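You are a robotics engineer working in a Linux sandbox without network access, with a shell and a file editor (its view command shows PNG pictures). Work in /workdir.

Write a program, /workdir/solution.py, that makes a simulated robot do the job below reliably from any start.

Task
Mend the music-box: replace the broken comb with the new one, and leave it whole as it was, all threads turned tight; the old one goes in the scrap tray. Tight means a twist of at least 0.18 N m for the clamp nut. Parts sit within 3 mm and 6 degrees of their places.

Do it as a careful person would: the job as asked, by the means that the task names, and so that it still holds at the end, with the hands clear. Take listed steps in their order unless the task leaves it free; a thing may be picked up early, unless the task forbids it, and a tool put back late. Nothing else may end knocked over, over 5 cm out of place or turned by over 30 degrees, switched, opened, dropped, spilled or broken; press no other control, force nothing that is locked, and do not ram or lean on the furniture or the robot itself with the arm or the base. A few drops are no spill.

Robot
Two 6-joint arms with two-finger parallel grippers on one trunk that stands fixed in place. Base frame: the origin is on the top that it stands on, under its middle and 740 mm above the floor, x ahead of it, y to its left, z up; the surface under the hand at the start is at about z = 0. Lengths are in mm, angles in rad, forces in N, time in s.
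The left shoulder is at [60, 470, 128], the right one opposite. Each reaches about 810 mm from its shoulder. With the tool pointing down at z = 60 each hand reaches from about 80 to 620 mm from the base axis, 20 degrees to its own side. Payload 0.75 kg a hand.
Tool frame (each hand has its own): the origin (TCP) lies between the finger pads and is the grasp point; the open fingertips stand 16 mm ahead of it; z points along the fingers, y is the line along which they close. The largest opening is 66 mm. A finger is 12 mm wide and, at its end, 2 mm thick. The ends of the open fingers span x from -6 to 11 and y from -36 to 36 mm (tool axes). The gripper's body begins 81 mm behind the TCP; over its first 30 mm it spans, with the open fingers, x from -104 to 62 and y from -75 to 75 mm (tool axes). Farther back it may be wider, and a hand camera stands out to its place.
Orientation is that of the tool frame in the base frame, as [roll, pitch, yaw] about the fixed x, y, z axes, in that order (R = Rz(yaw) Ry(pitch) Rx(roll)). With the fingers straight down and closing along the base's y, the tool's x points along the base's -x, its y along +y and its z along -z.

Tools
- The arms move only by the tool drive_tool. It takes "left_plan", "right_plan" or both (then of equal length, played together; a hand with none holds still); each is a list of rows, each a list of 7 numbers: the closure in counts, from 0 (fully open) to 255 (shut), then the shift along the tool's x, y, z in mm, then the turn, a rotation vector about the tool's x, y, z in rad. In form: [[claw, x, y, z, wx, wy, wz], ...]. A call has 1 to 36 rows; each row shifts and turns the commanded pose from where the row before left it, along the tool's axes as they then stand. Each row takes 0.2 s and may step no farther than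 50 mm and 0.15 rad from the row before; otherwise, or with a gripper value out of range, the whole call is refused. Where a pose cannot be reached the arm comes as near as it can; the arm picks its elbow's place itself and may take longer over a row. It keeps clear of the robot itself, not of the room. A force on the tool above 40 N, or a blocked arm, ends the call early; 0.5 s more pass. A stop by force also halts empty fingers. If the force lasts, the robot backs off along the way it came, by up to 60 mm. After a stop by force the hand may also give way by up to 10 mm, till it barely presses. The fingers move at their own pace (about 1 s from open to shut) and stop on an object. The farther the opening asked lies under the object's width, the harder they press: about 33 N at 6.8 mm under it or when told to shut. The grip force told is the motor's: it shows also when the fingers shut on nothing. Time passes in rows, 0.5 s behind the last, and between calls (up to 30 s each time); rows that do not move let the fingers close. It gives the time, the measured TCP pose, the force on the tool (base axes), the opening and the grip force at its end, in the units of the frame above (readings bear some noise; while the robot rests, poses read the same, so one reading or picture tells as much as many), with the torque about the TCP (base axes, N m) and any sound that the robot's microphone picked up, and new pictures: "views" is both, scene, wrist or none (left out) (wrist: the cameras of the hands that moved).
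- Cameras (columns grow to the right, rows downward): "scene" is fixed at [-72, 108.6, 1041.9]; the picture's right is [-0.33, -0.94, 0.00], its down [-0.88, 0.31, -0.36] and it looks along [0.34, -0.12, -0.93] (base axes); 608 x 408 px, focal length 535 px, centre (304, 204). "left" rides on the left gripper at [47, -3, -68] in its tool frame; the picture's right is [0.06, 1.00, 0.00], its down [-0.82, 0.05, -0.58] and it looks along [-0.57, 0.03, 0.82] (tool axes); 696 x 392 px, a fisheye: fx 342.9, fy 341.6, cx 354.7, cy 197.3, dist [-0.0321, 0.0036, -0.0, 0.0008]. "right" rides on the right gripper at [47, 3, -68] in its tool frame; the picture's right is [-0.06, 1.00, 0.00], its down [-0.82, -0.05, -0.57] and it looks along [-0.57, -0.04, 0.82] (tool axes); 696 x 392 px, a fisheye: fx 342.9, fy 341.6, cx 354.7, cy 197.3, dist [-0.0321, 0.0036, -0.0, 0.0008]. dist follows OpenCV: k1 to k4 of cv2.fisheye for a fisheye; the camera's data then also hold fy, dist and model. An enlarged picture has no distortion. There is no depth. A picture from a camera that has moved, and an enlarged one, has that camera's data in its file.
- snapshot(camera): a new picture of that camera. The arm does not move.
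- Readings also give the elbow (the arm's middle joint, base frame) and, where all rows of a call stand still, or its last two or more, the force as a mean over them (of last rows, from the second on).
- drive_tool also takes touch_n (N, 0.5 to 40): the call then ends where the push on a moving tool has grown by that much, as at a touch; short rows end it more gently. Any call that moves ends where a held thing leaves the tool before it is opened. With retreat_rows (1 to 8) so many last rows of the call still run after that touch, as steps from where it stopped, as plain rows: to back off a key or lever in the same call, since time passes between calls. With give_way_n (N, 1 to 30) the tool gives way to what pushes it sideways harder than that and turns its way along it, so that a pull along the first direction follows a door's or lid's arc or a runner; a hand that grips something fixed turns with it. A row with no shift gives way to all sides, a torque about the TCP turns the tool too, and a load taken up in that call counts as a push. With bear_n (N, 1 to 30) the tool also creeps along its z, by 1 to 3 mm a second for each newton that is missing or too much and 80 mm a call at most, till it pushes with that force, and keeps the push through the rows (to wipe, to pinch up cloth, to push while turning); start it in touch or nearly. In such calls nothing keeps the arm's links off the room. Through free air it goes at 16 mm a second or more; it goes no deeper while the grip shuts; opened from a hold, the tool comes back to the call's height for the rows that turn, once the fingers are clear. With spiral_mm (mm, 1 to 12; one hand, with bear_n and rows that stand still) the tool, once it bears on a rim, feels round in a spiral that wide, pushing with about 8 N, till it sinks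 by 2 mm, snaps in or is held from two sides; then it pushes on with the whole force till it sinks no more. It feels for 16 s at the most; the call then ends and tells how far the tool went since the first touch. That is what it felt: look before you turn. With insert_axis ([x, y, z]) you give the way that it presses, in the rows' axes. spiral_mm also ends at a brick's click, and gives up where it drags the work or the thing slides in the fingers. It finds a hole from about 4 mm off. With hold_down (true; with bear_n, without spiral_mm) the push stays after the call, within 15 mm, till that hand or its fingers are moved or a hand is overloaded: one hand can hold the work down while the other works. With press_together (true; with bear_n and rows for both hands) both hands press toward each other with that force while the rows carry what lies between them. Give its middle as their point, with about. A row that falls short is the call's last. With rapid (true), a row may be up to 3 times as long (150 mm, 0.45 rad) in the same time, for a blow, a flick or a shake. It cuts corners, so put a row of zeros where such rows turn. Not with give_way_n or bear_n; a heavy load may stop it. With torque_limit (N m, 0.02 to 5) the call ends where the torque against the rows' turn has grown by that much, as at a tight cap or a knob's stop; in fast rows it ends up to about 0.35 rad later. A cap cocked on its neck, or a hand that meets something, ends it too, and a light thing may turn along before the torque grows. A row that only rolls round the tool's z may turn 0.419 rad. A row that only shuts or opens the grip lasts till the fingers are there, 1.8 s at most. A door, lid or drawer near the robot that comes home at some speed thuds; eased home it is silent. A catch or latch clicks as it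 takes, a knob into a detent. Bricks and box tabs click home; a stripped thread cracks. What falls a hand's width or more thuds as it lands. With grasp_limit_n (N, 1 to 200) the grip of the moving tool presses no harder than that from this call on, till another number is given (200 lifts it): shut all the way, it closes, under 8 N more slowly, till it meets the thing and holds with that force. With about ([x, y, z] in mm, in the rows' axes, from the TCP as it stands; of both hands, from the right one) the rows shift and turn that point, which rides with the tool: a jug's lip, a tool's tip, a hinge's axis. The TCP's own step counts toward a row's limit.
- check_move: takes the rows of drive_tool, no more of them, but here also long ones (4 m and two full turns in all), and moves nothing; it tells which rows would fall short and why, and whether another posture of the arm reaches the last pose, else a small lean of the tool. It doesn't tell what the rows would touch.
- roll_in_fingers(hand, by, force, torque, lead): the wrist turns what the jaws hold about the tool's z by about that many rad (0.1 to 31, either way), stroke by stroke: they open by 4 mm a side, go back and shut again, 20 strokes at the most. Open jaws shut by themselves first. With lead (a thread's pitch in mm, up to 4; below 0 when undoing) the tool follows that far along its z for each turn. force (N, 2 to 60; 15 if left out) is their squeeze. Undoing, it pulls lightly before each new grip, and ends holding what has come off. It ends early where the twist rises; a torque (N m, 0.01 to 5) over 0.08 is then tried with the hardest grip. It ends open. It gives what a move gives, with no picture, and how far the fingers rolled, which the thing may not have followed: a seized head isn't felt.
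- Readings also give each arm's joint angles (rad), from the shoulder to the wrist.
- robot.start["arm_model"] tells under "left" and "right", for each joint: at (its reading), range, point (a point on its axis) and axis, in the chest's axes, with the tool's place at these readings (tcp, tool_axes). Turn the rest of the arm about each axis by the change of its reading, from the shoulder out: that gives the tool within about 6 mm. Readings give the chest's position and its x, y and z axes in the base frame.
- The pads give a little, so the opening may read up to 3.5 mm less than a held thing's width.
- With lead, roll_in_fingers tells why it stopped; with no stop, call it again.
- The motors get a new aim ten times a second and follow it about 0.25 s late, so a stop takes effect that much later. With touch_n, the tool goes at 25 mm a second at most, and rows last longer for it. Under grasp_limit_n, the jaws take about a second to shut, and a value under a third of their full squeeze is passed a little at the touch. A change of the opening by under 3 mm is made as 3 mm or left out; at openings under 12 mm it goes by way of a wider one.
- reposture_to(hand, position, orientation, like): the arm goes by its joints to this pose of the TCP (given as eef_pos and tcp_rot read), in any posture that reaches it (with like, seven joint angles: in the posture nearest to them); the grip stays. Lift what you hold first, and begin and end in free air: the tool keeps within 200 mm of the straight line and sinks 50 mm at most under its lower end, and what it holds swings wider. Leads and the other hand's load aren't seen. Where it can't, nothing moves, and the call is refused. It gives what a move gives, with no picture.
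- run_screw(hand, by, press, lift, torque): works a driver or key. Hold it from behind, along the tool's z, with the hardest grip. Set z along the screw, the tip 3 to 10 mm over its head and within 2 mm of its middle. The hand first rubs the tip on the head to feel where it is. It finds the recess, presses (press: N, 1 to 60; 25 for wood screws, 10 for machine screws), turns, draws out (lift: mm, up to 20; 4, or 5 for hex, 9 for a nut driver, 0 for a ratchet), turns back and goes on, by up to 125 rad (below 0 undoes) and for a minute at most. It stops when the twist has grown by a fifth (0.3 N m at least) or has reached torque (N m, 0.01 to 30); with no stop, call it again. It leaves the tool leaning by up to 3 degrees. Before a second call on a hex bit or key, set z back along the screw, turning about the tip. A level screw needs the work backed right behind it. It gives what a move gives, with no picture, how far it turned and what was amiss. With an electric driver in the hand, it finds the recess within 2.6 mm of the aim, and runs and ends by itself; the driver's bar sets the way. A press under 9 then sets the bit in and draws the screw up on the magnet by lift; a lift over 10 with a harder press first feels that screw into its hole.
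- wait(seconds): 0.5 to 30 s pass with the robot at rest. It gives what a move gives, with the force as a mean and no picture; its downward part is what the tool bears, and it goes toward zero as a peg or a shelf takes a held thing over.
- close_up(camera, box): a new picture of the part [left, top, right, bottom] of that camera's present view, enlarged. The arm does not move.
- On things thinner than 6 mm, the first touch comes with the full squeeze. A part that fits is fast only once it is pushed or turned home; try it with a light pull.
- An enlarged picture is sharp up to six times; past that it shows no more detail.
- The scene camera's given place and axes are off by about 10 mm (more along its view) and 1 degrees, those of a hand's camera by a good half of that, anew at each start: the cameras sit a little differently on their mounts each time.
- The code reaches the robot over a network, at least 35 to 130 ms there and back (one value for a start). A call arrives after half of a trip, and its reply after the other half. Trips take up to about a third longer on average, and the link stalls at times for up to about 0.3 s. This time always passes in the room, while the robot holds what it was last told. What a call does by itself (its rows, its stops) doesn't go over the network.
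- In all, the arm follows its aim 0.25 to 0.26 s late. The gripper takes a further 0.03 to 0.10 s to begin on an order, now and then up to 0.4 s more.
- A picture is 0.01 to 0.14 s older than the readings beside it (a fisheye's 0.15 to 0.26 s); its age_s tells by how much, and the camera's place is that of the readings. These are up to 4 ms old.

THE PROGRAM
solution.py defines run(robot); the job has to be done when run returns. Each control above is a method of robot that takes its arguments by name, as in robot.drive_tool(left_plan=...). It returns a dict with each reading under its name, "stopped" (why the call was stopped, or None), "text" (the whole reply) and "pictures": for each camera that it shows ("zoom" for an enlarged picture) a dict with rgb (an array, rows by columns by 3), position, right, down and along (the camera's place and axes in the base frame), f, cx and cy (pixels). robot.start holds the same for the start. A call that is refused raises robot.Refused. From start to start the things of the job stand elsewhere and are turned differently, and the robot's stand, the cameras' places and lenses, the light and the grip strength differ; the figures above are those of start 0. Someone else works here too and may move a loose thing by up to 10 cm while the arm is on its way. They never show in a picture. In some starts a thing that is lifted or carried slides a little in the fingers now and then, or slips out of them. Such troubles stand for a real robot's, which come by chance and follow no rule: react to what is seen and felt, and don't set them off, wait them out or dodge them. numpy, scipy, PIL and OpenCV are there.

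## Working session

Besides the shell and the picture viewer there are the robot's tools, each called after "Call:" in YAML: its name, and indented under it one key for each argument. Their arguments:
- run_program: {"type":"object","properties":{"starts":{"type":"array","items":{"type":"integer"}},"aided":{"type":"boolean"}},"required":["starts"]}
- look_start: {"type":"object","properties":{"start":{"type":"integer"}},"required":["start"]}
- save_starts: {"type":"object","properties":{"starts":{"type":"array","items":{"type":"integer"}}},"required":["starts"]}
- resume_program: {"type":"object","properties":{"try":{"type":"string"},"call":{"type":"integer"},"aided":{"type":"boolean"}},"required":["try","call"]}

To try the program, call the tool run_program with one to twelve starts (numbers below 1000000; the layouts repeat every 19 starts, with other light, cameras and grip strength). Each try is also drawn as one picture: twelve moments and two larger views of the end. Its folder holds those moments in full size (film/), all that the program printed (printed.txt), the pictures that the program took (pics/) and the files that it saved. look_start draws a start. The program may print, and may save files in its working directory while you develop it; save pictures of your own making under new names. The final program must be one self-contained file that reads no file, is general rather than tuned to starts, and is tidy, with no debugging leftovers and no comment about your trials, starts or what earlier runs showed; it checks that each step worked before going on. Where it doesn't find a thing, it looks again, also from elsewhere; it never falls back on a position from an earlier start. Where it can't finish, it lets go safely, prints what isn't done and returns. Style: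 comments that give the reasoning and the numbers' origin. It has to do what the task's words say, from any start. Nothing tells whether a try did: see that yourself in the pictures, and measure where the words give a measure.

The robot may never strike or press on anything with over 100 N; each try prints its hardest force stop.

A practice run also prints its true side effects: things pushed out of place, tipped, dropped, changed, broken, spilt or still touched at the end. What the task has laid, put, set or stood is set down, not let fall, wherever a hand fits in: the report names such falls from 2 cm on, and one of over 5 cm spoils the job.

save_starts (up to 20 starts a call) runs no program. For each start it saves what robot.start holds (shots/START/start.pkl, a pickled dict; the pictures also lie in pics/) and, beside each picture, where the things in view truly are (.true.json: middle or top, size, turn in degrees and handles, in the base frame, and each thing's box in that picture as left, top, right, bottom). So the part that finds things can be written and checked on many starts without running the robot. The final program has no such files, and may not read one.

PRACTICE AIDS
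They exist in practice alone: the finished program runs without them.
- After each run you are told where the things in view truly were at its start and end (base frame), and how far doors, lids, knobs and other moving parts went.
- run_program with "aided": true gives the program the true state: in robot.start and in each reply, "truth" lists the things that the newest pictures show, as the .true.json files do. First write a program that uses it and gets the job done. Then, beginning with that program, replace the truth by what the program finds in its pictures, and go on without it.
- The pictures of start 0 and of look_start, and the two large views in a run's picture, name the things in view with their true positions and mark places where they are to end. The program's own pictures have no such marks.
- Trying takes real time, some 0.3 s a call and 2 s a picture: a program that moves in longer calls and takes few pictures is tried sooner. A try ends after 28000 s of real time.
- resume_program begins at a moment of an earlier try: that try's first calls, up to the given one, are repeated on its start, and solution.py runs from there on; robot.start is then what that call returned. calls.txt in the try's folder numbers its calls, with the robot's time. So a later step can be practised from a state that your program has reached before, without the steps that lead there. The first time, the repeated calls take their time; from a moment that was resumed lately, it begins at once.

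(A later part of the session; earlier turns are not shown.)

```bash
cd /workdir && cat dev/build.sh && wc -l src/*.py && cat src/10_geometry.py src/40_hand.py
```

```text
#!/bin/sh
# build.sh            -> real program;  build.sh dev/xN.py -> library + experiment
cd /workdir
if [ -z "$1" ]; then cat src/*.py | grep -v '^ *self\.note(' > solution.py; else cat src/*.py dev/xlib.py "$@" > solution.py; fi
python -m py_compile solution.py
   81 src/10_geometry.py
  326 src/20_vision.py
  216 src/30_models.py
  225 src/40_hand.py
  164 src/50_sight.py
  328 src/60_handling.py
  242 src/70_job.py
 1582 total
import copy
import functools
import itertools
import math

import cv2
import numpy as np
from scipy.spatial.transform import Rotation


# ---------------------------------------------------------------- geometry
# Poses are 4 x 4 matrices, lengths mm, angles rad.

def pose(rot=None, pos=(0, 0, 0)):
    m = np.eye(4)
    if rot is not None:
        m[:3, :3] = rot
    m[:3, 3] = pos
    return m


def shift(x=0.0, y=0.0, z=0.0):
    return pose(pos=(x, y, z))


def turn(vector):
    return cv2.Rodrigues(np.asarray(vector, float))[0]


def turn_vector(rot):
    return Rotation.from_matrix(rot[:3, :3]).as_rotvec()


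def twist(v):
    """The pose that shifts by v[:3] and turns by the rotation vector v[3:]."""
    return pose(turn(v[3:]), v[:3])


def as_twist(m):
    return np.r_[m[:3, 3], turn_vector(m)]


def flat(x, y, heading, z=0.0):
    return twist([x, y, z, 0, 0, heading])


def inverse(m):
    return pose(m[:3, :3].T, -m[:3, :3].T @ m[:3, 3])


def apply(m, points):
    return np.asarray(points, float) @ m[:3, :3].T + m[:3, 3]


def heading_of(m):
    return math.atan2(m[1, 0], m[0, 0])


def tilt_of(m):
    return math.acos(np.clip(m[2, 2], -1, 1))


def wrap(angle):
    return (angle + math.pi) % (2 * math.pi) - math.pi


def unit(v):
    v = np.asarray(v, float)
    return v / (np.linalg.norm(v, axis=-1, keepdims=True) + 1e-12)


def levelling(m):
    """The smallest turn that sets a pose's z upright."""
    axis = np.cross(m[:3, 2], [0, 0, 1])
    return turn(unit(axis) * tilt_of(m))


def downward(pos, heading):
    """A tool pose with the fingers straight down and the tool's x (the camera's side) at that heading."""
    c, s = math.cos(heading), math.sin(heading)
    return pose([[c, s, 0], [s, -c, 0], [0, 0, -1]], pos)


# ---------------------------------------------------------------- the arms

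OPENING = 66.0
ROLL_LIMIT = 3.05
# The readings list seven joints, of which the third is a blank.
JOINTS = [0, 1, 3, 4, 5, 6]
# The joints stick within 5 to 14 mrad of their aim, the last one has play besides. Those that stand still while the
# hand goes down are shaken loose before a fine move, by these shares of a swing that dies away.
SHAKE = np.array([0.8, 0, 0, 1, 0, 1.7])
# How far each joint trails its aim while it moves (rad), from stepping it to and fro.
DRAG = np.array([0.0022, 0.012, 0.008, 0.0035, 0.005, 0.0015])


class Hand:
    """An arm with its gripper and camera. It takes and gives true poses, and allows for the readings' error."""

    def __init__(self, robot, side, readings):
        self.robot, self.side, self.readings = robot, side, readings
        self.sign = 1 if side == 'left' else -1
        arm = readings['arm_model'][side]
        chest = pose(np.transpose(readings['chest axes']), readings['chest position'])
        self.joint_zero = np.array(arm['at'])[JOINTS]
        self.joint_points = apply(chest, arm['point'])[JOINTS]
        self.joint_axes = unit(np.array(arm['axis']) @ chest[:3, :3].T)[JOINTS]
        self.shoulder = self.joint_points[0, :2]
        # The camera's place on the gripper as the robot's description gives it; calibrate() refines it.
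        s = self.sign
        axes = np.column_stack([[0.06 * s, 0.9982, 0], [-0.817, 0.049 * s, -0.5745], [-0.5735, 0.035 * s, 0.8185]])
        self.mount = pose(Rotation.from_matrix(axes).as_matrix(), [47, -2.8 * s, -68.1])
        self.error_turn, self.error_shift = np.eye(3), np.zeros(3)
        self.claw = 255 * (1 - self.gap / OPENING)
        self.anchored_at, self.calibrated = None, False
        self.lag = np.zeros(6)

    def reading(self, name):
        return np.array(self.readings[f'{self.side}_{name}'])

    @property
    def gap(self):
        return float(self.reading('finger_gap'))

    @property
    def read(self):
        return pose(Rotation.from_euler('xyz', self.reading('tcp_rot')).as_matrix(), self.reading('eef_pos'))

    def bearing(self, point):
        away = np.asarray(point)[:2] - self.shoulder
        return math.atan2(away[1], away[0])

    def distance(self, point):
        return np.linalg.norm(np.asarray(point)[:2] - self.shoulder)

    def error_at(self, point):
        """The readings' error sits mostly in the wrist, so it swings round the shoulder with the arm."""
        swing = turn([0, 0, self.bearing(point)])
        return swing @ self.error_turn @ swing.T, swing @ self.error_shift

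    @property
    def tool(self):
        read = self.read
        rot, pos = self.error_at(read[:3, 3])
        return pose(rot @ read[:3, :3], read[:3, 3] + pos)

    place = tool

    def as_read(self, target):
        point = target[:3, 3]
        for _ in range(3):
            rot, pos = self.error_at(point)
            point = target[:3, 3] - pos
        return pose(rot.T @ target[:3, :3], point)

    def anchor(self, seen, known):
        """Learns the readings' error from a thing that shows at one pose and is known to be at another."""
        true, read = known @ inverse(seen) @ self.tool, self.read
        swing = turn([0, 0, self.bearing(read[:3, 3])])
        self.error_turn = swing.T @ true[:3, :3] @ read[:3, :3].T @ swing
        self.error_shift = swing.T @ (true[:3, 3] - read[:3, 3])
        self.anchored_at = read

    def doubt(self):
        """How far the tool may be from where it is thought to be (mm, rad): this grows with the way since the last anchor."""
        if self.anchored_at is None:
            return 12.0, 0.06
        way = as_twist(inverse(self.anchored_at) @ self.read)
        way = np.linalg.norm(way[:3]) + 60 * np.linalg.norm(way[3:])
        return min(0.8 + 0.04 * way, 8.0), min(0.008 + 0.00015 * way, 0.035)

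    def roll_for(self, target):
        """The last joint's angle at a downward pose: 0 with the camera on the shoulder's side."""
        return wrap(heading_of(target) - self.bearing(target[:3, 3]) - math.pi)

    @staticmethod
    def reach(height):
        """How far from its shoulder the arm can hold the fingers down: its joints' model, less 10 mm for sag and error."""
        return math.sqrt(595 ** 2 - (height + 72) ** 2)

    def within_reach(self, target):
        away = target[:2, 3] - self.shoulder
        return shift(*unit(away) * min(0, self.reach(target[2, 3]) - np.linalg.norm(away))) @ target

    def strain(self, target):
        """Under 1 if the arm can work at a downward pose and 40 mm over it; the less, the easier."""
        distance = self.distance(target[:3, 3])
        return max(distance / self.reach(target[2, 3] + 40), 150 / distance, abs(self.roll_for(target)) / (ROLL_LIMIT - 0.25))

    def jacobian(self):
        """How the tool shifts and turns (base axes) with each joint."""
        link, columns = np.eye(4), []
        changes = self.reading('joint angles')[JOINTS] - self.joint_zero
        for point, axis, change in zip(self.joint_points, self.joint_axes, changes):
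            along = link[:3, :3] @ axis
            columns.append(np.r_[np.cross(along, self.read[:3, 3] - apply(link, point)), along])
            link = link @ shift(*point) @ pose(turn(axis * change)) @ shift(*-point)
        return np.transpose(columns)

    def call(self, control, **arguments):
        reply = getattr(self.robot, control)(**arguments)
        self.readings.update(reply)
        if reply.get('stopped'):
            # A stop sets the aim back to where the arm is.
            self.lag = np.zeros(6)
        return reply

    def play(self, rows, **options):
        return self.call('drive_tool', **{f'{self.side}_plan': rows}, **options)['stopped']

    def rows(self, poses, step, turn_step):
        """Rows of drive_tool that lead from the present reading through these poses, also given as read."""
        rows, here = [], self.read
        for there in poses:
            whole = inverse(here) @ there
            rotation = turn_vector(whole)
            n = max(1, math.ceil(max(np.linalg.norm(whole[:3, 3]) / step, np.linalg.norm(rotation) / turn_step)))
            rows += [[round(self.claw), *map(float, turn(-rotation * k / n) @ whole[:3, 3] / n), *map(float, rotation / n)]
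                     for k in range(n)]
            here = there
        return rows

    def drive(self, poses, step=30.0, turn_step=0.12, **options):
        """Goes through poses given as read. Returns why it was stopped, or None."""
        start, rows = self.read, self.rows(poses, step, turn_step)
        for first in range(0, len(rows), 36):
            stopped = self.play(rows[first:first + 36], **options)
            if stopped:
                return stopped
        for here, there in zip([start] + poses, poses):
            self.lag = np.clip(self.lag + self.joint_change(here, there), -DRAG, DRAG)
        return None

    def joint_change(self, here, there):
        return np.linalg.solve(self.jacobian(), np.r_[there[:3, 3] - here[:3, 3], turn_vector(there[:3, :3] @ here[:3, :3].T)])

    def with_joints(self, place, change):
        motion = self.jacobian() @ change
        return pose(turn(motion[3:]) @ place[:3, :3], place[:3, 3] + motion[:3])

    def creep(self, target, **options):
        """A short straight move. Joints that turn back are first led through their drag, or the hand would stray by 4 mm."""
        start, end = self.read, self.as_read(target)
        change = self.joint_change(start, end)
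        lead = np.where(np.abs(change) > 0.0015, DRAG * np.sign(change) - self.lag, 0)
        return self.drive([self.with_joints(start, lead), self.with_joints(end, lead)], **options)

    def nudge(self, x=0.0, y=0.0, z=0.0, **options):
        return self.drive([shift(x, y, z) @ self.read], **options)

    def way_to(self, target):
        """Poses along a long straight move. The hand rolls the way that keeps its last joint in range."""
        start = self.tool
        roll = self.roll_for(target) - self.roll_for(start) + wrap(self.bearing(target[:3, 3]) - self.bearing(start[:3, 3]))
        lean = turn_vector(turn([0, 0, -roll]) @ target[:3, :3] @ start[:3, :3].T)
        n = max(1, math.ceil(max(abs(roll) / 0.11, np.linalg.norm(target[:2, 3] - start[:2, 3]) / 20)))
        return [pose(turn([0, 0, roll * k]) @ turn(lean * k) @ start[:3, :3], (1 - k) * start[:3, 3] + k * target[:3, 3])
                for k in np.arange(n + 1) / n]

    def approach(self, target, gain=1.0):
        """A fine move in free air, good to about half a millimetre: comes down on the target from 16 mm above."""
        end = self.read @ twist(gain * as_twist(inverse(self.read) @ self.as_read(target)))
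        heights = (16, 16, 13, 10, 7.5, 5.5, 4, 2.5, 1.5, 0.5)
        swings = np.geomspace(0.026, 0.007, len(heights)) * (-1) ** np.arange(len(heights))
        path = [shift(z=z) @ self.with_joints(end, a * SHAKE) for z, a in zip(heights, swings)]
        return self.drive(path + [end])

    def roll(self, angle, rise=0.0, step=0.4, **options):
        """Turns about the fingers' axis, anticlockwise as seen from above."""
        n = max(1, math.ceil(abs(angle) / step))
        return self.play([[round(self.claw), 0, 0, -rise / n, 0, 0, -angle / n]] * n, **options)

    def feel_down(self):
        """Bears lightly on what is under the load and feels round in a spiral till it sinks."""
        self.play([[round(self.claw), 0, 0, 0, 0, 0, 0]] * 2, bear_n=4, spiral_mm=3)

    def open_to(self, gap, **options):
        self.claw = 255 * (1 - gap / OPENING)
        self.drive([self.read], **options)

    def look(self):
        """A new picture from the hand's camera. Pictures come 0.2 s late, so the arm settles first."""
        self.call('wait', seconds=0.5)
        return View(self.call('snapshot', camera=self.side)['pictures'][self.side], self.tool @ self.mount)

    def without_fingers(self, view):
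        view = view.copy()
        for sign in (-1, 1):
            a, b, c, d, e = view.seen(self.tool, finger_corners(self.gap, sign))
            # From their roots the fingers run on to the picture's side and bottom.
            far = view.picture['cx'] + sign * 400
            view.cover(np.array([a, b, c, d, e, 3 * e - 2 * d, [far, 500], [far, a[1] - 8], a + [sign * 40, -8]]), 3)
        return view

    def calibrate(self):
        """Finds where the camera sits from the outline of the fingers at two openings."""
        sightings = []
        for gap in (24.0, 50.0):
            self.open_to(gap)
            view, edges = View(self.look().picture, np.eye(4)), finger_edges(self.gap).moved(inverse(self.mount))
            sightings.append((view, lambda eye, edges=edges: edges))
        # Cameras sit off by about 3 mm across their view, 7 mm along it and a third of a degree.
        starts = search(*sightings[-1], np.eye(4), lattice((12, 12, 21), (1.5, 1.5, 3)), span=5)
        best = max((fit(sightings, np.eye(4), [3, 3, 7] + [0.006] * 3, start=start) for _, start in starts), key=lambda f: f.score)
        if best.share > 0.6:
            self.mount, self.calibrated = self.mount @ inverse(best.place), True
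```

```bash
cd /workdir && cat src/50_sight.py
```

```text
# ---------------------------------------------------------------- keeping track of the things

class Trouble(Exception):
    """A step did not work out."""


# The part of the table that the arms serve, as its middle and its reach along x and y.
TABLE_MIDDLE, TABLE_REACH = np.array([300.0, 0.0, 0.0]), (220, 520)
# Right fits find 60 to 95 % of a thing's edges, wrong ones under half. Glare and shade can cost a right one more,
# so less will do where the thing shows just where it was expected.
SURE, LIKELY = 0.55, 0.4
WIDE = (8, 6, 4, 3, 2, 1.5)


def best_of(fits):
    return max(fits, key=lambda f: f.score)


def laid_flat(place, height):
    return flat(*place[:2, 3], heading_of(place), height)


def facing_as_before(thing, place):
    """A nut looks the same all round, and the bar from both ends. They keep the heading that is nearest to their last."""
    turned = wrap(heading_of(thing.place) - heading_of(place))
    if isinstance(thing, Nut):
        return place @ flat(0, 0, turned)
    return place @ flat(0, 0, math.pi) if isinstance(thing, Bar) and abs(turned) > math.pi / 2 else place


class World:
    """What is known of the things, and the ways to look at them."""

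    def __init__(self, robot):
        readings = dict(robot.start)
        self.left, self.right = self.hands = [Hand(robot, side, readings) for side in ('left', 'right')]
        self.box, self.tray = Box(), Tray()
        self.old, self.new = Comb('broken comb', LESS_RED | DARKER), Comb('new comb', WARMER | DARKER)
        self.bar, self.nuts = Bar(), [Nut(-1), Nut(1)]
        self.things = [self.box, self.tray, self.old, self.new, self.bar, *self.nuts]
        for part in (self.old, self.bar, *self.nuts):
            part.give(self.box, part.seat)

    def model(self, thing):
        return model_of(thing, self.things)

    def load(self, hand):
        return next((thing for thing in self.things if thing.holder is hand), None)

    def check_hold(self, hand):
        part = self.load(hand)
        if part and hand.gap < part.width - 6:
            part.give(None)
            part.lost_by = hand
            raise Trouble(f'the {part.name} has slipped out of the {hand.side} hand')

    def sweep(self, view, thing, centre, reach, headings, step, doubt):
        """Fits of a thing at the likeliest places in a wide area, best first."""
        sightings = [(view, self.model(thing))]
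        starts = scan(*sightings[0], centre, reach, headings, step, most=6)
        return sorted((fit(sightings, start, doubt, WIDE) for _, start in starts), key=lambda f: -f.score)

    def without_others(self, view, thing):
        """Masks the other things on the table, whose many edges could pass for this one's."""
        for other in self.things:
            if other is not thing and other.known and other.holder is None:
                view = view.without(other.place, other.bulk)
        return view

    def hints(self, thing):
        """Where on the table the scene camera may be showing a thing, best first. These places are some 20 mm off."""
        view = self.without_others(View(self.left.call('snapshot', camera='scene')['pictures']['scene']), thing)
        fits = self.sweep(view, thing, TABLE_MIDDLE, TABLE_REACH, np.radians(range(0, 360, 6)), 3.0, [20, 20, 8, 0.015, 0.015, 0.1])
        return [laid_flat(f.place, 0) for f in fits if f.score > LIKELY]

    def fit_around(self, view, thing, guess, doubt, reach, pivot=(0, 0, 0)):
        """The best fit from the last known place, or from the likeliest places within reach of it."""
        sightings = [(view, self.model(thing))]
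        step = max(1.0, max(reach) / 6)
        starts = [start for _, start in search(*sightings[0], thing.place, lattice(reach, [step] * 3), span=2.5, most=2)]
        return best_of(fit(sightings, guess, doubt, WIDE, start, pivot) for start in [thing.place, *starts])

    def look(self, hand):
        """A picture from a hand's camera, with the fingers and their load masked. Measures how the load sits in them."""
        whole = hand.look()
        view, part = hand.without_fingers(whole), self.load(hand)
        if part is None:
            return view
        self.check_hold(hand)
        # A nut stands out in front of the fingers.
        shown = whole if isinstance(part, Nut) else view
        guess, pivot = hand.tool @ part.as_gripped, apply(inverse(part.local), [0, 0, TIP - 5])
        best = self.fit_around(shown, part, guess, part.play, (0, 0, 0), pivot)
        if best.score < SURE + 0.1:
            slid = self.fit_around(shown, part, part.place, part.play + [3, 3, 3, 0.05, 0.1, 0.05], (6, 6, 6), pivot)
            if slid.score > max(best.score + 0.1, LIKELY):
                best, part.as_gripped = slid, inverse(hand.tool) @ slid.place
        self.note(hand, 'held', part, best)
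        if best.score > LIKELY:
            part.place = best.place
        return view.without(part.place, [shrunk(block, -1.5) for block in part.blocks])

    def see(self, hand, thing):
        """Measures where a thing is in a new picture from that hand. Tells whether it was found."""
        view = self.look(hand)
        if thing.holder is None:
            return self.see_standing(hand, thing, view)
        return self.see_standing(hand, thing.holder, view) and self.see_resting(hand, thing, view)

    def see_resting(self, hand, part, view):
        """Fits a part on the box or in the tray."""
        level = tilt_of(part.local) < 0.01
        if part.on_studs:
            # The studs leave it half a millimetre of play, but it may be stuck anywhere up their length.
            tilt = 0.002 if isinstance(part, Nut) else 0.03
            guess = self.box.place @ shift(z=part.raised) @ part.seat
            best = self.fit_around(view, part, guess, [0.3, 0.3, 4, tilt, tilt, 0.007], (0, 0, 12))
        else:
            doubt = [3, 3, 0.1, 0.002, 0.002, 0.05] if level else [3, 3, 2, 0.04, 0.04, 0.05]
            best = self.fit_around(view, part, part.place, doubt, (12, 12, 0))
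        self.note(hand, 'part', part, best)
        if best.score < LIKELY:
            return False
        height = part.local[2, 3]
        part.place = facing_as_before(part, best.place)
        if part.seated or level and not part.on_studs:
            part.local = laid_flat(part.local, part.seat[2, 3] if part.seated else height)
        return True

    def see_standing(self, hand, thing, view):
        """Fits a thing on the table, first where it is expected and then all round there.

        It stands level and at a known height, which tells the readings' error in tilt and height.
        """
        guess = thing.place
        far, askew = hand.doubt()
        best, needed = Fit(guess), SURE
        if hand.anchored_at is not None:
            pivot = apply(inverse(guess), hand.tool[:3, 3])
            best = self.fit_around(view, thing, guess, [far] * 3 + [askew, askew, askew + 0.01], [2 * far, 2 * far, far], pivot)
            if thing.seen_by is hand and np.linalg.norm(apply(best.place, pivot) - hand.tool[:3, 3]) < 2 * far:
                needed = LIKELY
        if best.score < SURE + 0.1 or thing.seen_by is not hand:
            headings = heading_of(guess) + np.radians([0] if isinstance(thing, Nut) else range(0, 360, 5))
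            wide = self.sweep(view, thing, guess[:3, 3], 130, headings, 3.0, [20, 20, 12, askew, askew, 0.1])[0]
            if wide.score > max(best.score + 0.03, SURE):
                best = wide
        self.note(hand, 'see', thing, best)
        if best.score < needed or tilt_of(best.place) > 0.2:
            return False
        seen = facing_as_before(thing, best.place)
        rot, turned = levelling(seen), wrap(heading_of(guess) - heading_of(seen))
        if hand.anchored_at is None and abs(turned) < 0.15:
            # The scene camera's headings are good to a degree or two, better than those of a wrist.
            rot = turn([0, 0, turned]) @ rot
        tcp = hand.tool[:3, 3]
        known = shift(*tcp) @ pose(rot) @ shift(*-tcp) @ seen
        known[2, 3] = guess[2, 3]
        hand.anchor(seen, known)
        view.camera = hand.tool @ hand.mount
        thing.place, thing.seen_by = known, hand
        return True
```

```bash
cd /workdir && cat src/60_handling.py
```

```text
# ---------------------------------------------------------------- getting about, taking and putting

# From this height of the TCP a hand's camera takes in most of the box.
OVERVIEW = 200.0
ASIDES = ((0, 0), (0, 70), (0, -70), (-70, 0))
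# The corners of the fingertips when they are open for a part.
TIP_SPOTS = np.array([[x, y, TIP] for x in (-8, 12) for y in (-24, 0, 24)], float)


def underside(part):
    """Points on a part's lower faces, 20 mm apart at the most."""
    return np.array([[x, y, block[4]] for block in part.blocks for x in np.linspace(*block[:2], 7) for y in np.linspace(*block[2:4], 3)])


class Handling(World):
    """The moves that every step is made of."""

    def floor_under(self, points, but=None, margin=30.0):
        """The height of what stands under or near each point. The margin covers the readings' error."""
        floor = np.zeros(len(points))
        for thing in self.things:
            if thing is but or thing.local is None or thing.holder is self.box and self.box.local is None:
                continue
            x, y, _ = apply(inverse(thing.place), points).T
            for x0, x1, y0, y1, _, top in thing.bulk:
                near = np.hypot(x - x.clip(x0, x1), y - y.clip(y0, y1)) < margin
                floor = np.maximum(floor, near * (thing.place[2, 3] + top))
        return floor

    def travel(self, hand, target):
        """Goes to a pose, with the other hand out of the way."""
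        for other in self.hands:
            if other is not hand:
                self.rest(other)
        self.go(hand, target)

    def go(self, hand, target):
        """Goes to a pose over whatever lies between. A load is carried slowly and no higher than it must be."""
        part = self.load(hand)
        spots = TIP_SPOTS if part is None else np.r_[TIP_SPOTS, apply(part.local, underside(part))]
        way = hand.way_to(target)
        ends = way[0][2, 3], target[2, 3]
        heights = []
        for place in way:
            points = apply(place, spots)
            # 18 mm allow for the arm's sag and for a comb that droops.
            needed = place[2, 3] + (self.floor_under(points, part) + 18 - points[:, 2]).max()
            heights.append(max(needed, max(ends) if part is None else min(ends)))
        heights = [max(heights[max(k - 1, 0):k + 2]) for k in range(len(way))]
        way = [shift(z=z - place[2, 3]) @ place for z, place in zip(heights, way)] + [target]
        way = [hand.as_read(hand.within_reach(place)) for place in (way if part else way[:-2:2] + way[-2:])]
        stopped = hand.drive(way, *((21.0, 0.115) if part else (45.0, 0.14)))
        self.check_hold(hand)
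        if stopped:
            raise Trouble(f'the {hand.side} arm was stopped on its way')

    def rest(self, hand):
        """Takes a hand out to its own side, clear of the other arm and of the scene camera's view."""
        target = downward([360, hand.shoulder[1], 250], math.pi)
        if np.linalg.norm(hand.read[:3, 3] - target[:3, 3]) > 40:
            self.go(hand, target)

    def hover_over(self, hand, point, heading, aside=(0, 0)):
        """The fingers leave the view clear from under the camera to 80 mm behind the TCP."""
        target = shift(*aside) @ downward([*point[:2], OVERVIEW], heading) @ shift(25)
        # The leaflet stands at the back of the table.
        target[0, 3] = np.clip(target[0, 3], 150, 400)
        self.travel(hand, target)

    def find(self, hand, thing):
        """Sees a thing from where the hand is, or else from above and from round about."""
        if self.see(hand, thing):
            return
        heading = heading_of(hand.tool)
        for aside in ASIDES:
            self.hover_over(hand, thing.place[:3, 3], heading, aside)
            if self.see(hand, thing):
                return
        thing.lost_by = hand
        raise Trouble(f'the {thing.name} is not where it was')

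    def locate(self, thing):
        """Finds a thing anywhere on the table: a hand looks where the scene camera hints at it, and then all over."""
        for hand in self.hands:
            self.rest(hand)
        thing.give(None, np.eye(4))
        everywhere = [flat(x, y, 0) for y in (-400, -250, -100, 100, 250, 400) for x in (220, 400)]
        for guess in self.hints(thing)[:3] + everywhere:
            hand = min(self.hands, key=lambda h: h.distance(guess[:3, 3]))
            thing.place, thing.seen_by = guess, None
            self.hover_over(hand, guess[:3, 3], hand.bearing(guess[:3, 3]) + math.pi)
            if self.see_standing(hand, thing, self.without_others(self.look(hand), thing)):
                thing.lost_by = None
                return
        thing.lost_by = hand
        raise Trouble(f'the {thing.name} is nowhere to be seen')

    def retrieve(self, part):
        """Finds a part that has got away, at any of the heights where it can have come to lie."""
        hand, last = part.lost_by, part.place
        part.give(None)
        headings = heading_of(last) + np.radians([0] if isinstance(part, Nut) else range(0, 360, 5))
        heading = heading_of(hand.tool)
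        for aside in ASIDES:
            self.hover_over(hand, last[:3, 3], heading, aside)
            view, floors = self.look(hand), [(None, 0.0)]
            for holder, heights in ((self.tray, [TRAY_FLOOR]), (self.box, [PLATE[5], BED[5], BAR_SEAT[2, 3], 60, STUD_TOP])):
                if np.linalg.norm((holder.place - last)[:2, 3]) < 260 and self.see_standing(hand, holder, view):
                    floors += [(holder, height) for height in heights]
            for other in self.things:
                if other is not part and other.known and type(other) is type(part):
                    view = view.without(other.place, other.blocks)
            best = best_of(self.sweep(view, part, [*last[:2, 3], height], 110, headings, 2.0, [10, 10, 6, 0.1, 0.1, 0.1])[0]
                           for _, height in floors)
            self.note(hand, 'fallen', part, best)
            if best.score > SURE:
                self.settle(part, facing_as_before(part, best.place), floors)
                part.seen_by, part.lost_by = hand, None
                return
        self.locate(part)

    def settle(self, part, place, floors):
        """Works out what a part that was seen at this place lies on."""
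        holder, height = min(floors, key=lambda floor: abs(floor[1] - place[2, 3]))
        if height < PLATE[5]:
            inside = np.all(np.abs(apply(inverse(self.tray.place), place[:3, 3])[:2]) < [TRAY[1], TRAY[3]])
            holder, height = (self.tray, TRAY_FLOOR) if inside else (None, 0.0)
        if tilt_of(place) < 0.07 and abs(place[2, 3] - height) < 6:
            place = laid_flat(place, height)
        elif holder is None:
            # It leans on something.
            holder = min((self.box, self.tray), key=lambda thing: np.linalg.norm((thing.place - place)[:2, 3]))
        part.give(holder, place if holder is None else inverse(holder.place) @ place)

    def line_up(self, hand, thing, aim, miss, rounds=6):
        """Brings the hand to the pose aim(), looking at the thing after each move, till miss() is under 1 or the rounds are up."""
        for _ in range(12):
            self.find(hand, thing)
            target = aim()
            if hand.strain(target) > 1.06:
                raise Trouble(f"the {thing.name} is out of the {hand.side} hand's reach")
            off = as_twist(inverse(target) @ hand.tool)
            if np.linalg.norm(off[:2]) > 20 or abs(off[2]) > 50 or abs(off[5]) > 0.2:
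                self.travel(hand, shift(z=30) @ target)
                continue
            rounds -= 1
            # The demands ease as the rounds go by.
            if miss(off) < 1 + 0.1 * (5 - rounds) or rounds < 0:
                return
            # Each approach scatters anew, so a small error is only made up in part.
            hand.approach(target, 1.0 if np.linalg.norm(off[:3]) > 3 else 0.7)
        raise Trouble(f'the {hand.side} hand does not get to the {thing.name}')

    def reach_for(self, hand, part, grip):
        """Puts the open fingers round a part."""
        hand.open_to(part.width + 11)
        first_look = part.place @ grip
        if part.on_studs and not isinstance(part, Nut):
            # Seen along its length the box only tells where it is by its end, so the first look is from out there.
            first_look = first_look @ shift(120 - abs(grip[0, 3]))
        if np.linalg.norm((first_look - hand.tool)[:2, 3]) > 40 or part.holder is None:
            self.travel(hand, shift(z=(OVERVIEW if part.holder else 150) - first_look[2, 3]) @ first_look)
        # A comb's ledge is come at from outside.
        stand_off = shift(6 if isinstance(part, Comb) else 0, 0, -15)
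        self.line_up(hand, part, lambda: part.place @ grip @ stand_off,
                     lambda off: np.abs(off / [1.5, 1.0, 4, 0.02, 0.02, 0.3 if isinstance(part, Nut) else 0.015]).max())
        if isinstance(part, Comb):
            self.nestle(hand, part, grip)
            return
        for gain in (1.0, 0.6):
            high = (hand.tool - part.place @ grip)[2, 3]
            if high > 1.2:
                hand.nudge(z=-gain * high, step=3)
        self.note(hand, 'down', part, as_twist(inverse(part.place @ grip) @ hand.tool))

    def nestle(self, hand, comb, grip):
        """Slides a finger's flank up to the teeth's plate. The tips stay off the table: touching, they would jam."""
        hand.creep(comb.place @ grip @ shift(5, 0, -2.5), step=3)
        for attempt in range(4):
            if not self.see(hand, comb):
                raise Trouble(f'the {comb.name} does not show between the fingers')
            off = as_twist(inverse(comb.place @ grip) @ hand.tool)
            self.note(hand, 'nestle', comb, off)
            if attempt and off[0] < 0.7 and abs(off[1]) < 2.2 and -1.3 < off[2] < 0.9:
                return
            hand.creep(comb.place @ grip @ shift(-1.5), step=2)

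    def shut_on(self, hand, part):
        """Grips a part, and measures how it sits in the fingers."""
        hand.open_to(0)
        gap = hand.gap
        if abs(gap - part.width) > 2.5:
            self.let_go(hand, part)
            raise Trouble(f'the jaws shut to {gap:.1f} mm on the {part.name}')
        part.give(hand)
        if isinstance(part, Nut):
            part.local = pose(inverse(part.grips[0])[:3, :3], [0, 0, part.local[2, 3]])
        part.as_gripped = part.local
        self.look(hand)

    def take(self, hand, part, grip):
        """Picks a part up, clear of the studs. A comb that hangs badly is put back while it is still low."""
        self.reach_for(hand, part, grip)
        holder, place = part.holder, part.place
        height = max(STUD_TOP + 8 - place[2, 3], 16) if holder is self.box else 16
        self.shut_on(hand, part)
        self.lift(hand, 12)
        self.look(hand)
        # A comb that is pinched on its ledge hangs within a degree or two, and the jaws read within 0.7 mm.
        askew = np.abs(turn_vector(part.local @ grip))
        if isinstance(part, Comb) and (max(askew[1:]) > 0.055 or abs(hand.gap - part.width) > 0.85):
            self.set_down(hand, place, holder)
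            raise Trouble(f'the {part.name} does not hang well in the fingers')
        self.lift(hand, height - 12)

    def lift(self, hand, height):
        hand.creep(shift(z=height) @ hand.tool, step=2.5)
        self.check_hold(hand)

    def let_go(self, hand, part):
        """Opens the jaws and takes them up and away."""
        hand.open_to(part.width + 12)
        hand.creep(hand.tool @ shift(3 if isinstance(part, Comb) else 0, 0, -6), step=3)
        hand.nudge(z=26, step=9)

    def foot(self, hand):
        """The height of the load's underside where the fingers hold it."""
        part = self.load(hand)
        return apply(part.place, apply(inverse(part.local), [0, 0, TIP]) * [1, 1, 0])[2]

    def lower(self, hand, height):
        """Goes down till the load's foot is at that height, or meets something. Tells whether it met something."""
        for _ in range(3):
            way = self.foot(hand) - height
            if way < 0.6:
                break
            # 6 N lie just over what the joints' friction adds to the reading during a steady descent.
            stopped = hand.nudge(z=-way, step=1.0, touch_n=6.0)
            self.check_hold(hand)
            if stopped:
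                return True
        return False

    def set_down(self, hand, place, holder=None):
        """Lowers the load from just above onto its place, and lets go."""
        part = self.load(hand)
        for _ in range(3):
            # The joints' friction can pass for a touch; a real one comes at about the right height.
            self.lower(hand, place[2, 3] - 15)
            if self.foot(hand) < place[2, 3] + 5:
                break
        self.note(hand, 'set down', part, np.array([self.foot(hand) - place[2, 3]]))
        lies = laid_flat(part.place, place[2, 3])
        part.give(holder)
        part.place, part.seen_by = lies, hand
        self.let_go(hand, part)

    def ways(self, part, places):
        """The hands and grips that serve a part at all these places, easiest first."""
        options = [(max(hand.strain(place @ grip) for place in places), hand, grip) for hand in self.hands for grip in part.grips]
        return [(hand, grip) for strain, hand, grip in sorted(options, key=lambda option: option[0]) if strain < 1]

    def free_spot(self, part, ways, onward=None):
        """The nearest place on the bare table to which one of these hands and grips can take a part, with that way.

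        From there it must be possible to take the part to one of the onward places.
        """
        now = part.place
        spots = [flat(x, y, heading_of(now) + turned) for x in range(110, 331, 20) for y in range(-400, 401, 20)
                 for turned in np.radians(range(-180, 180, 20))]
        spots.sort(key=lambda spot: np.linalg.norm((spot - now)[:2, 3]) + 60 * abs(wrap(heading_of(spot) - heading_of(now))))
        outline = np.concatenate([underside(part), *(apply(grip, TIP_SPOTS) for grip in part.grips)])
        for margin, ease in ((40, 0.92), (25, 0.97)):
            for spot in spots:
                points, tcps = apply(spot, outline), apply(spot, [grip[:3, 3] for grip in part.grips])
                # The gripper reaches 105 mm from the TCP, and must keep off the trunk, the arms' feet and the leaflet.
                if np.hypot(*tcps[:, :2].T).min() < 175 or tcps[:, 0].max() > 300 or points[:, 0].max() > 350:
                    continue
                able = [(hand, grip) for hand, grip in ways if hand.strain(spot @ grip) < ease]
                if not able or min(hand.distance(tcp) for hand in self.hands for tcp in tcps) < 200:
                    continue
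                if self.floor_under(points, part, margin).any():
                    continue
                if onward is None or any(hand.strain(spot @ grip) < ease for place in onward for hand, grip in self.ways(part, [spot, place])):
                    return spot, *able[0]
        raise Trouble(f'there is no room to put the {part.name} down')

    def put_at(self, hand, spot):
        part = self.load(hand)
        self.travel(hand, shift(z=22) @ spot @ inverse(part.local))
        self.set_down(hand, spot)
        self.find(hand, part)

    def lay_aside(self, part, onward):
        spot, hand, grip = self.free_spot(part, self.ways(part, [part.place]), onward)
        self.take(hand, part, grip)
        self.put_at(hand, spot)

    def bring(self, part, places):
        """Takes a part in a hand and grip that serve for one of these places; if none does, by way of the table."""
        def options():
            return [(*way, place) for place in places for way in self.ways(part, [part.place, place])]
        if not options():
            self.lay_aside(part, places)
        if not options():
            raise Trouble(f"the {part.name} is out of the hands' reach")
        hand, grip, place = min(options(), key=lambda o: max(o[0].strain(o[2] @ o[1]), o[0].strain(part.place @ o[1])))
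        self.take(hand, part, grip)
        return hand, grip, place

    def free_hands(self):
        """Sets down what a hand still holds, and gets empty fingers clear of what they were at."""
        for hand in self.hands:
            part = self.load(hand)
            if part:
                grip = inverse(part.local)
                self.put_at(hand, self.free_spot(part, [(hand, grip)])[0])
            elif hand.tool[2, 3] < 120:
                hand.open_to(36)
                hand.nudge(z=30, step=6)

    def recover(self):
        self.free_hands()
        for thing in self.things:
            if thing.lost_by:
                self.retrieve(thing) if isinstance(thing, Part) else self.locate(thing)
```

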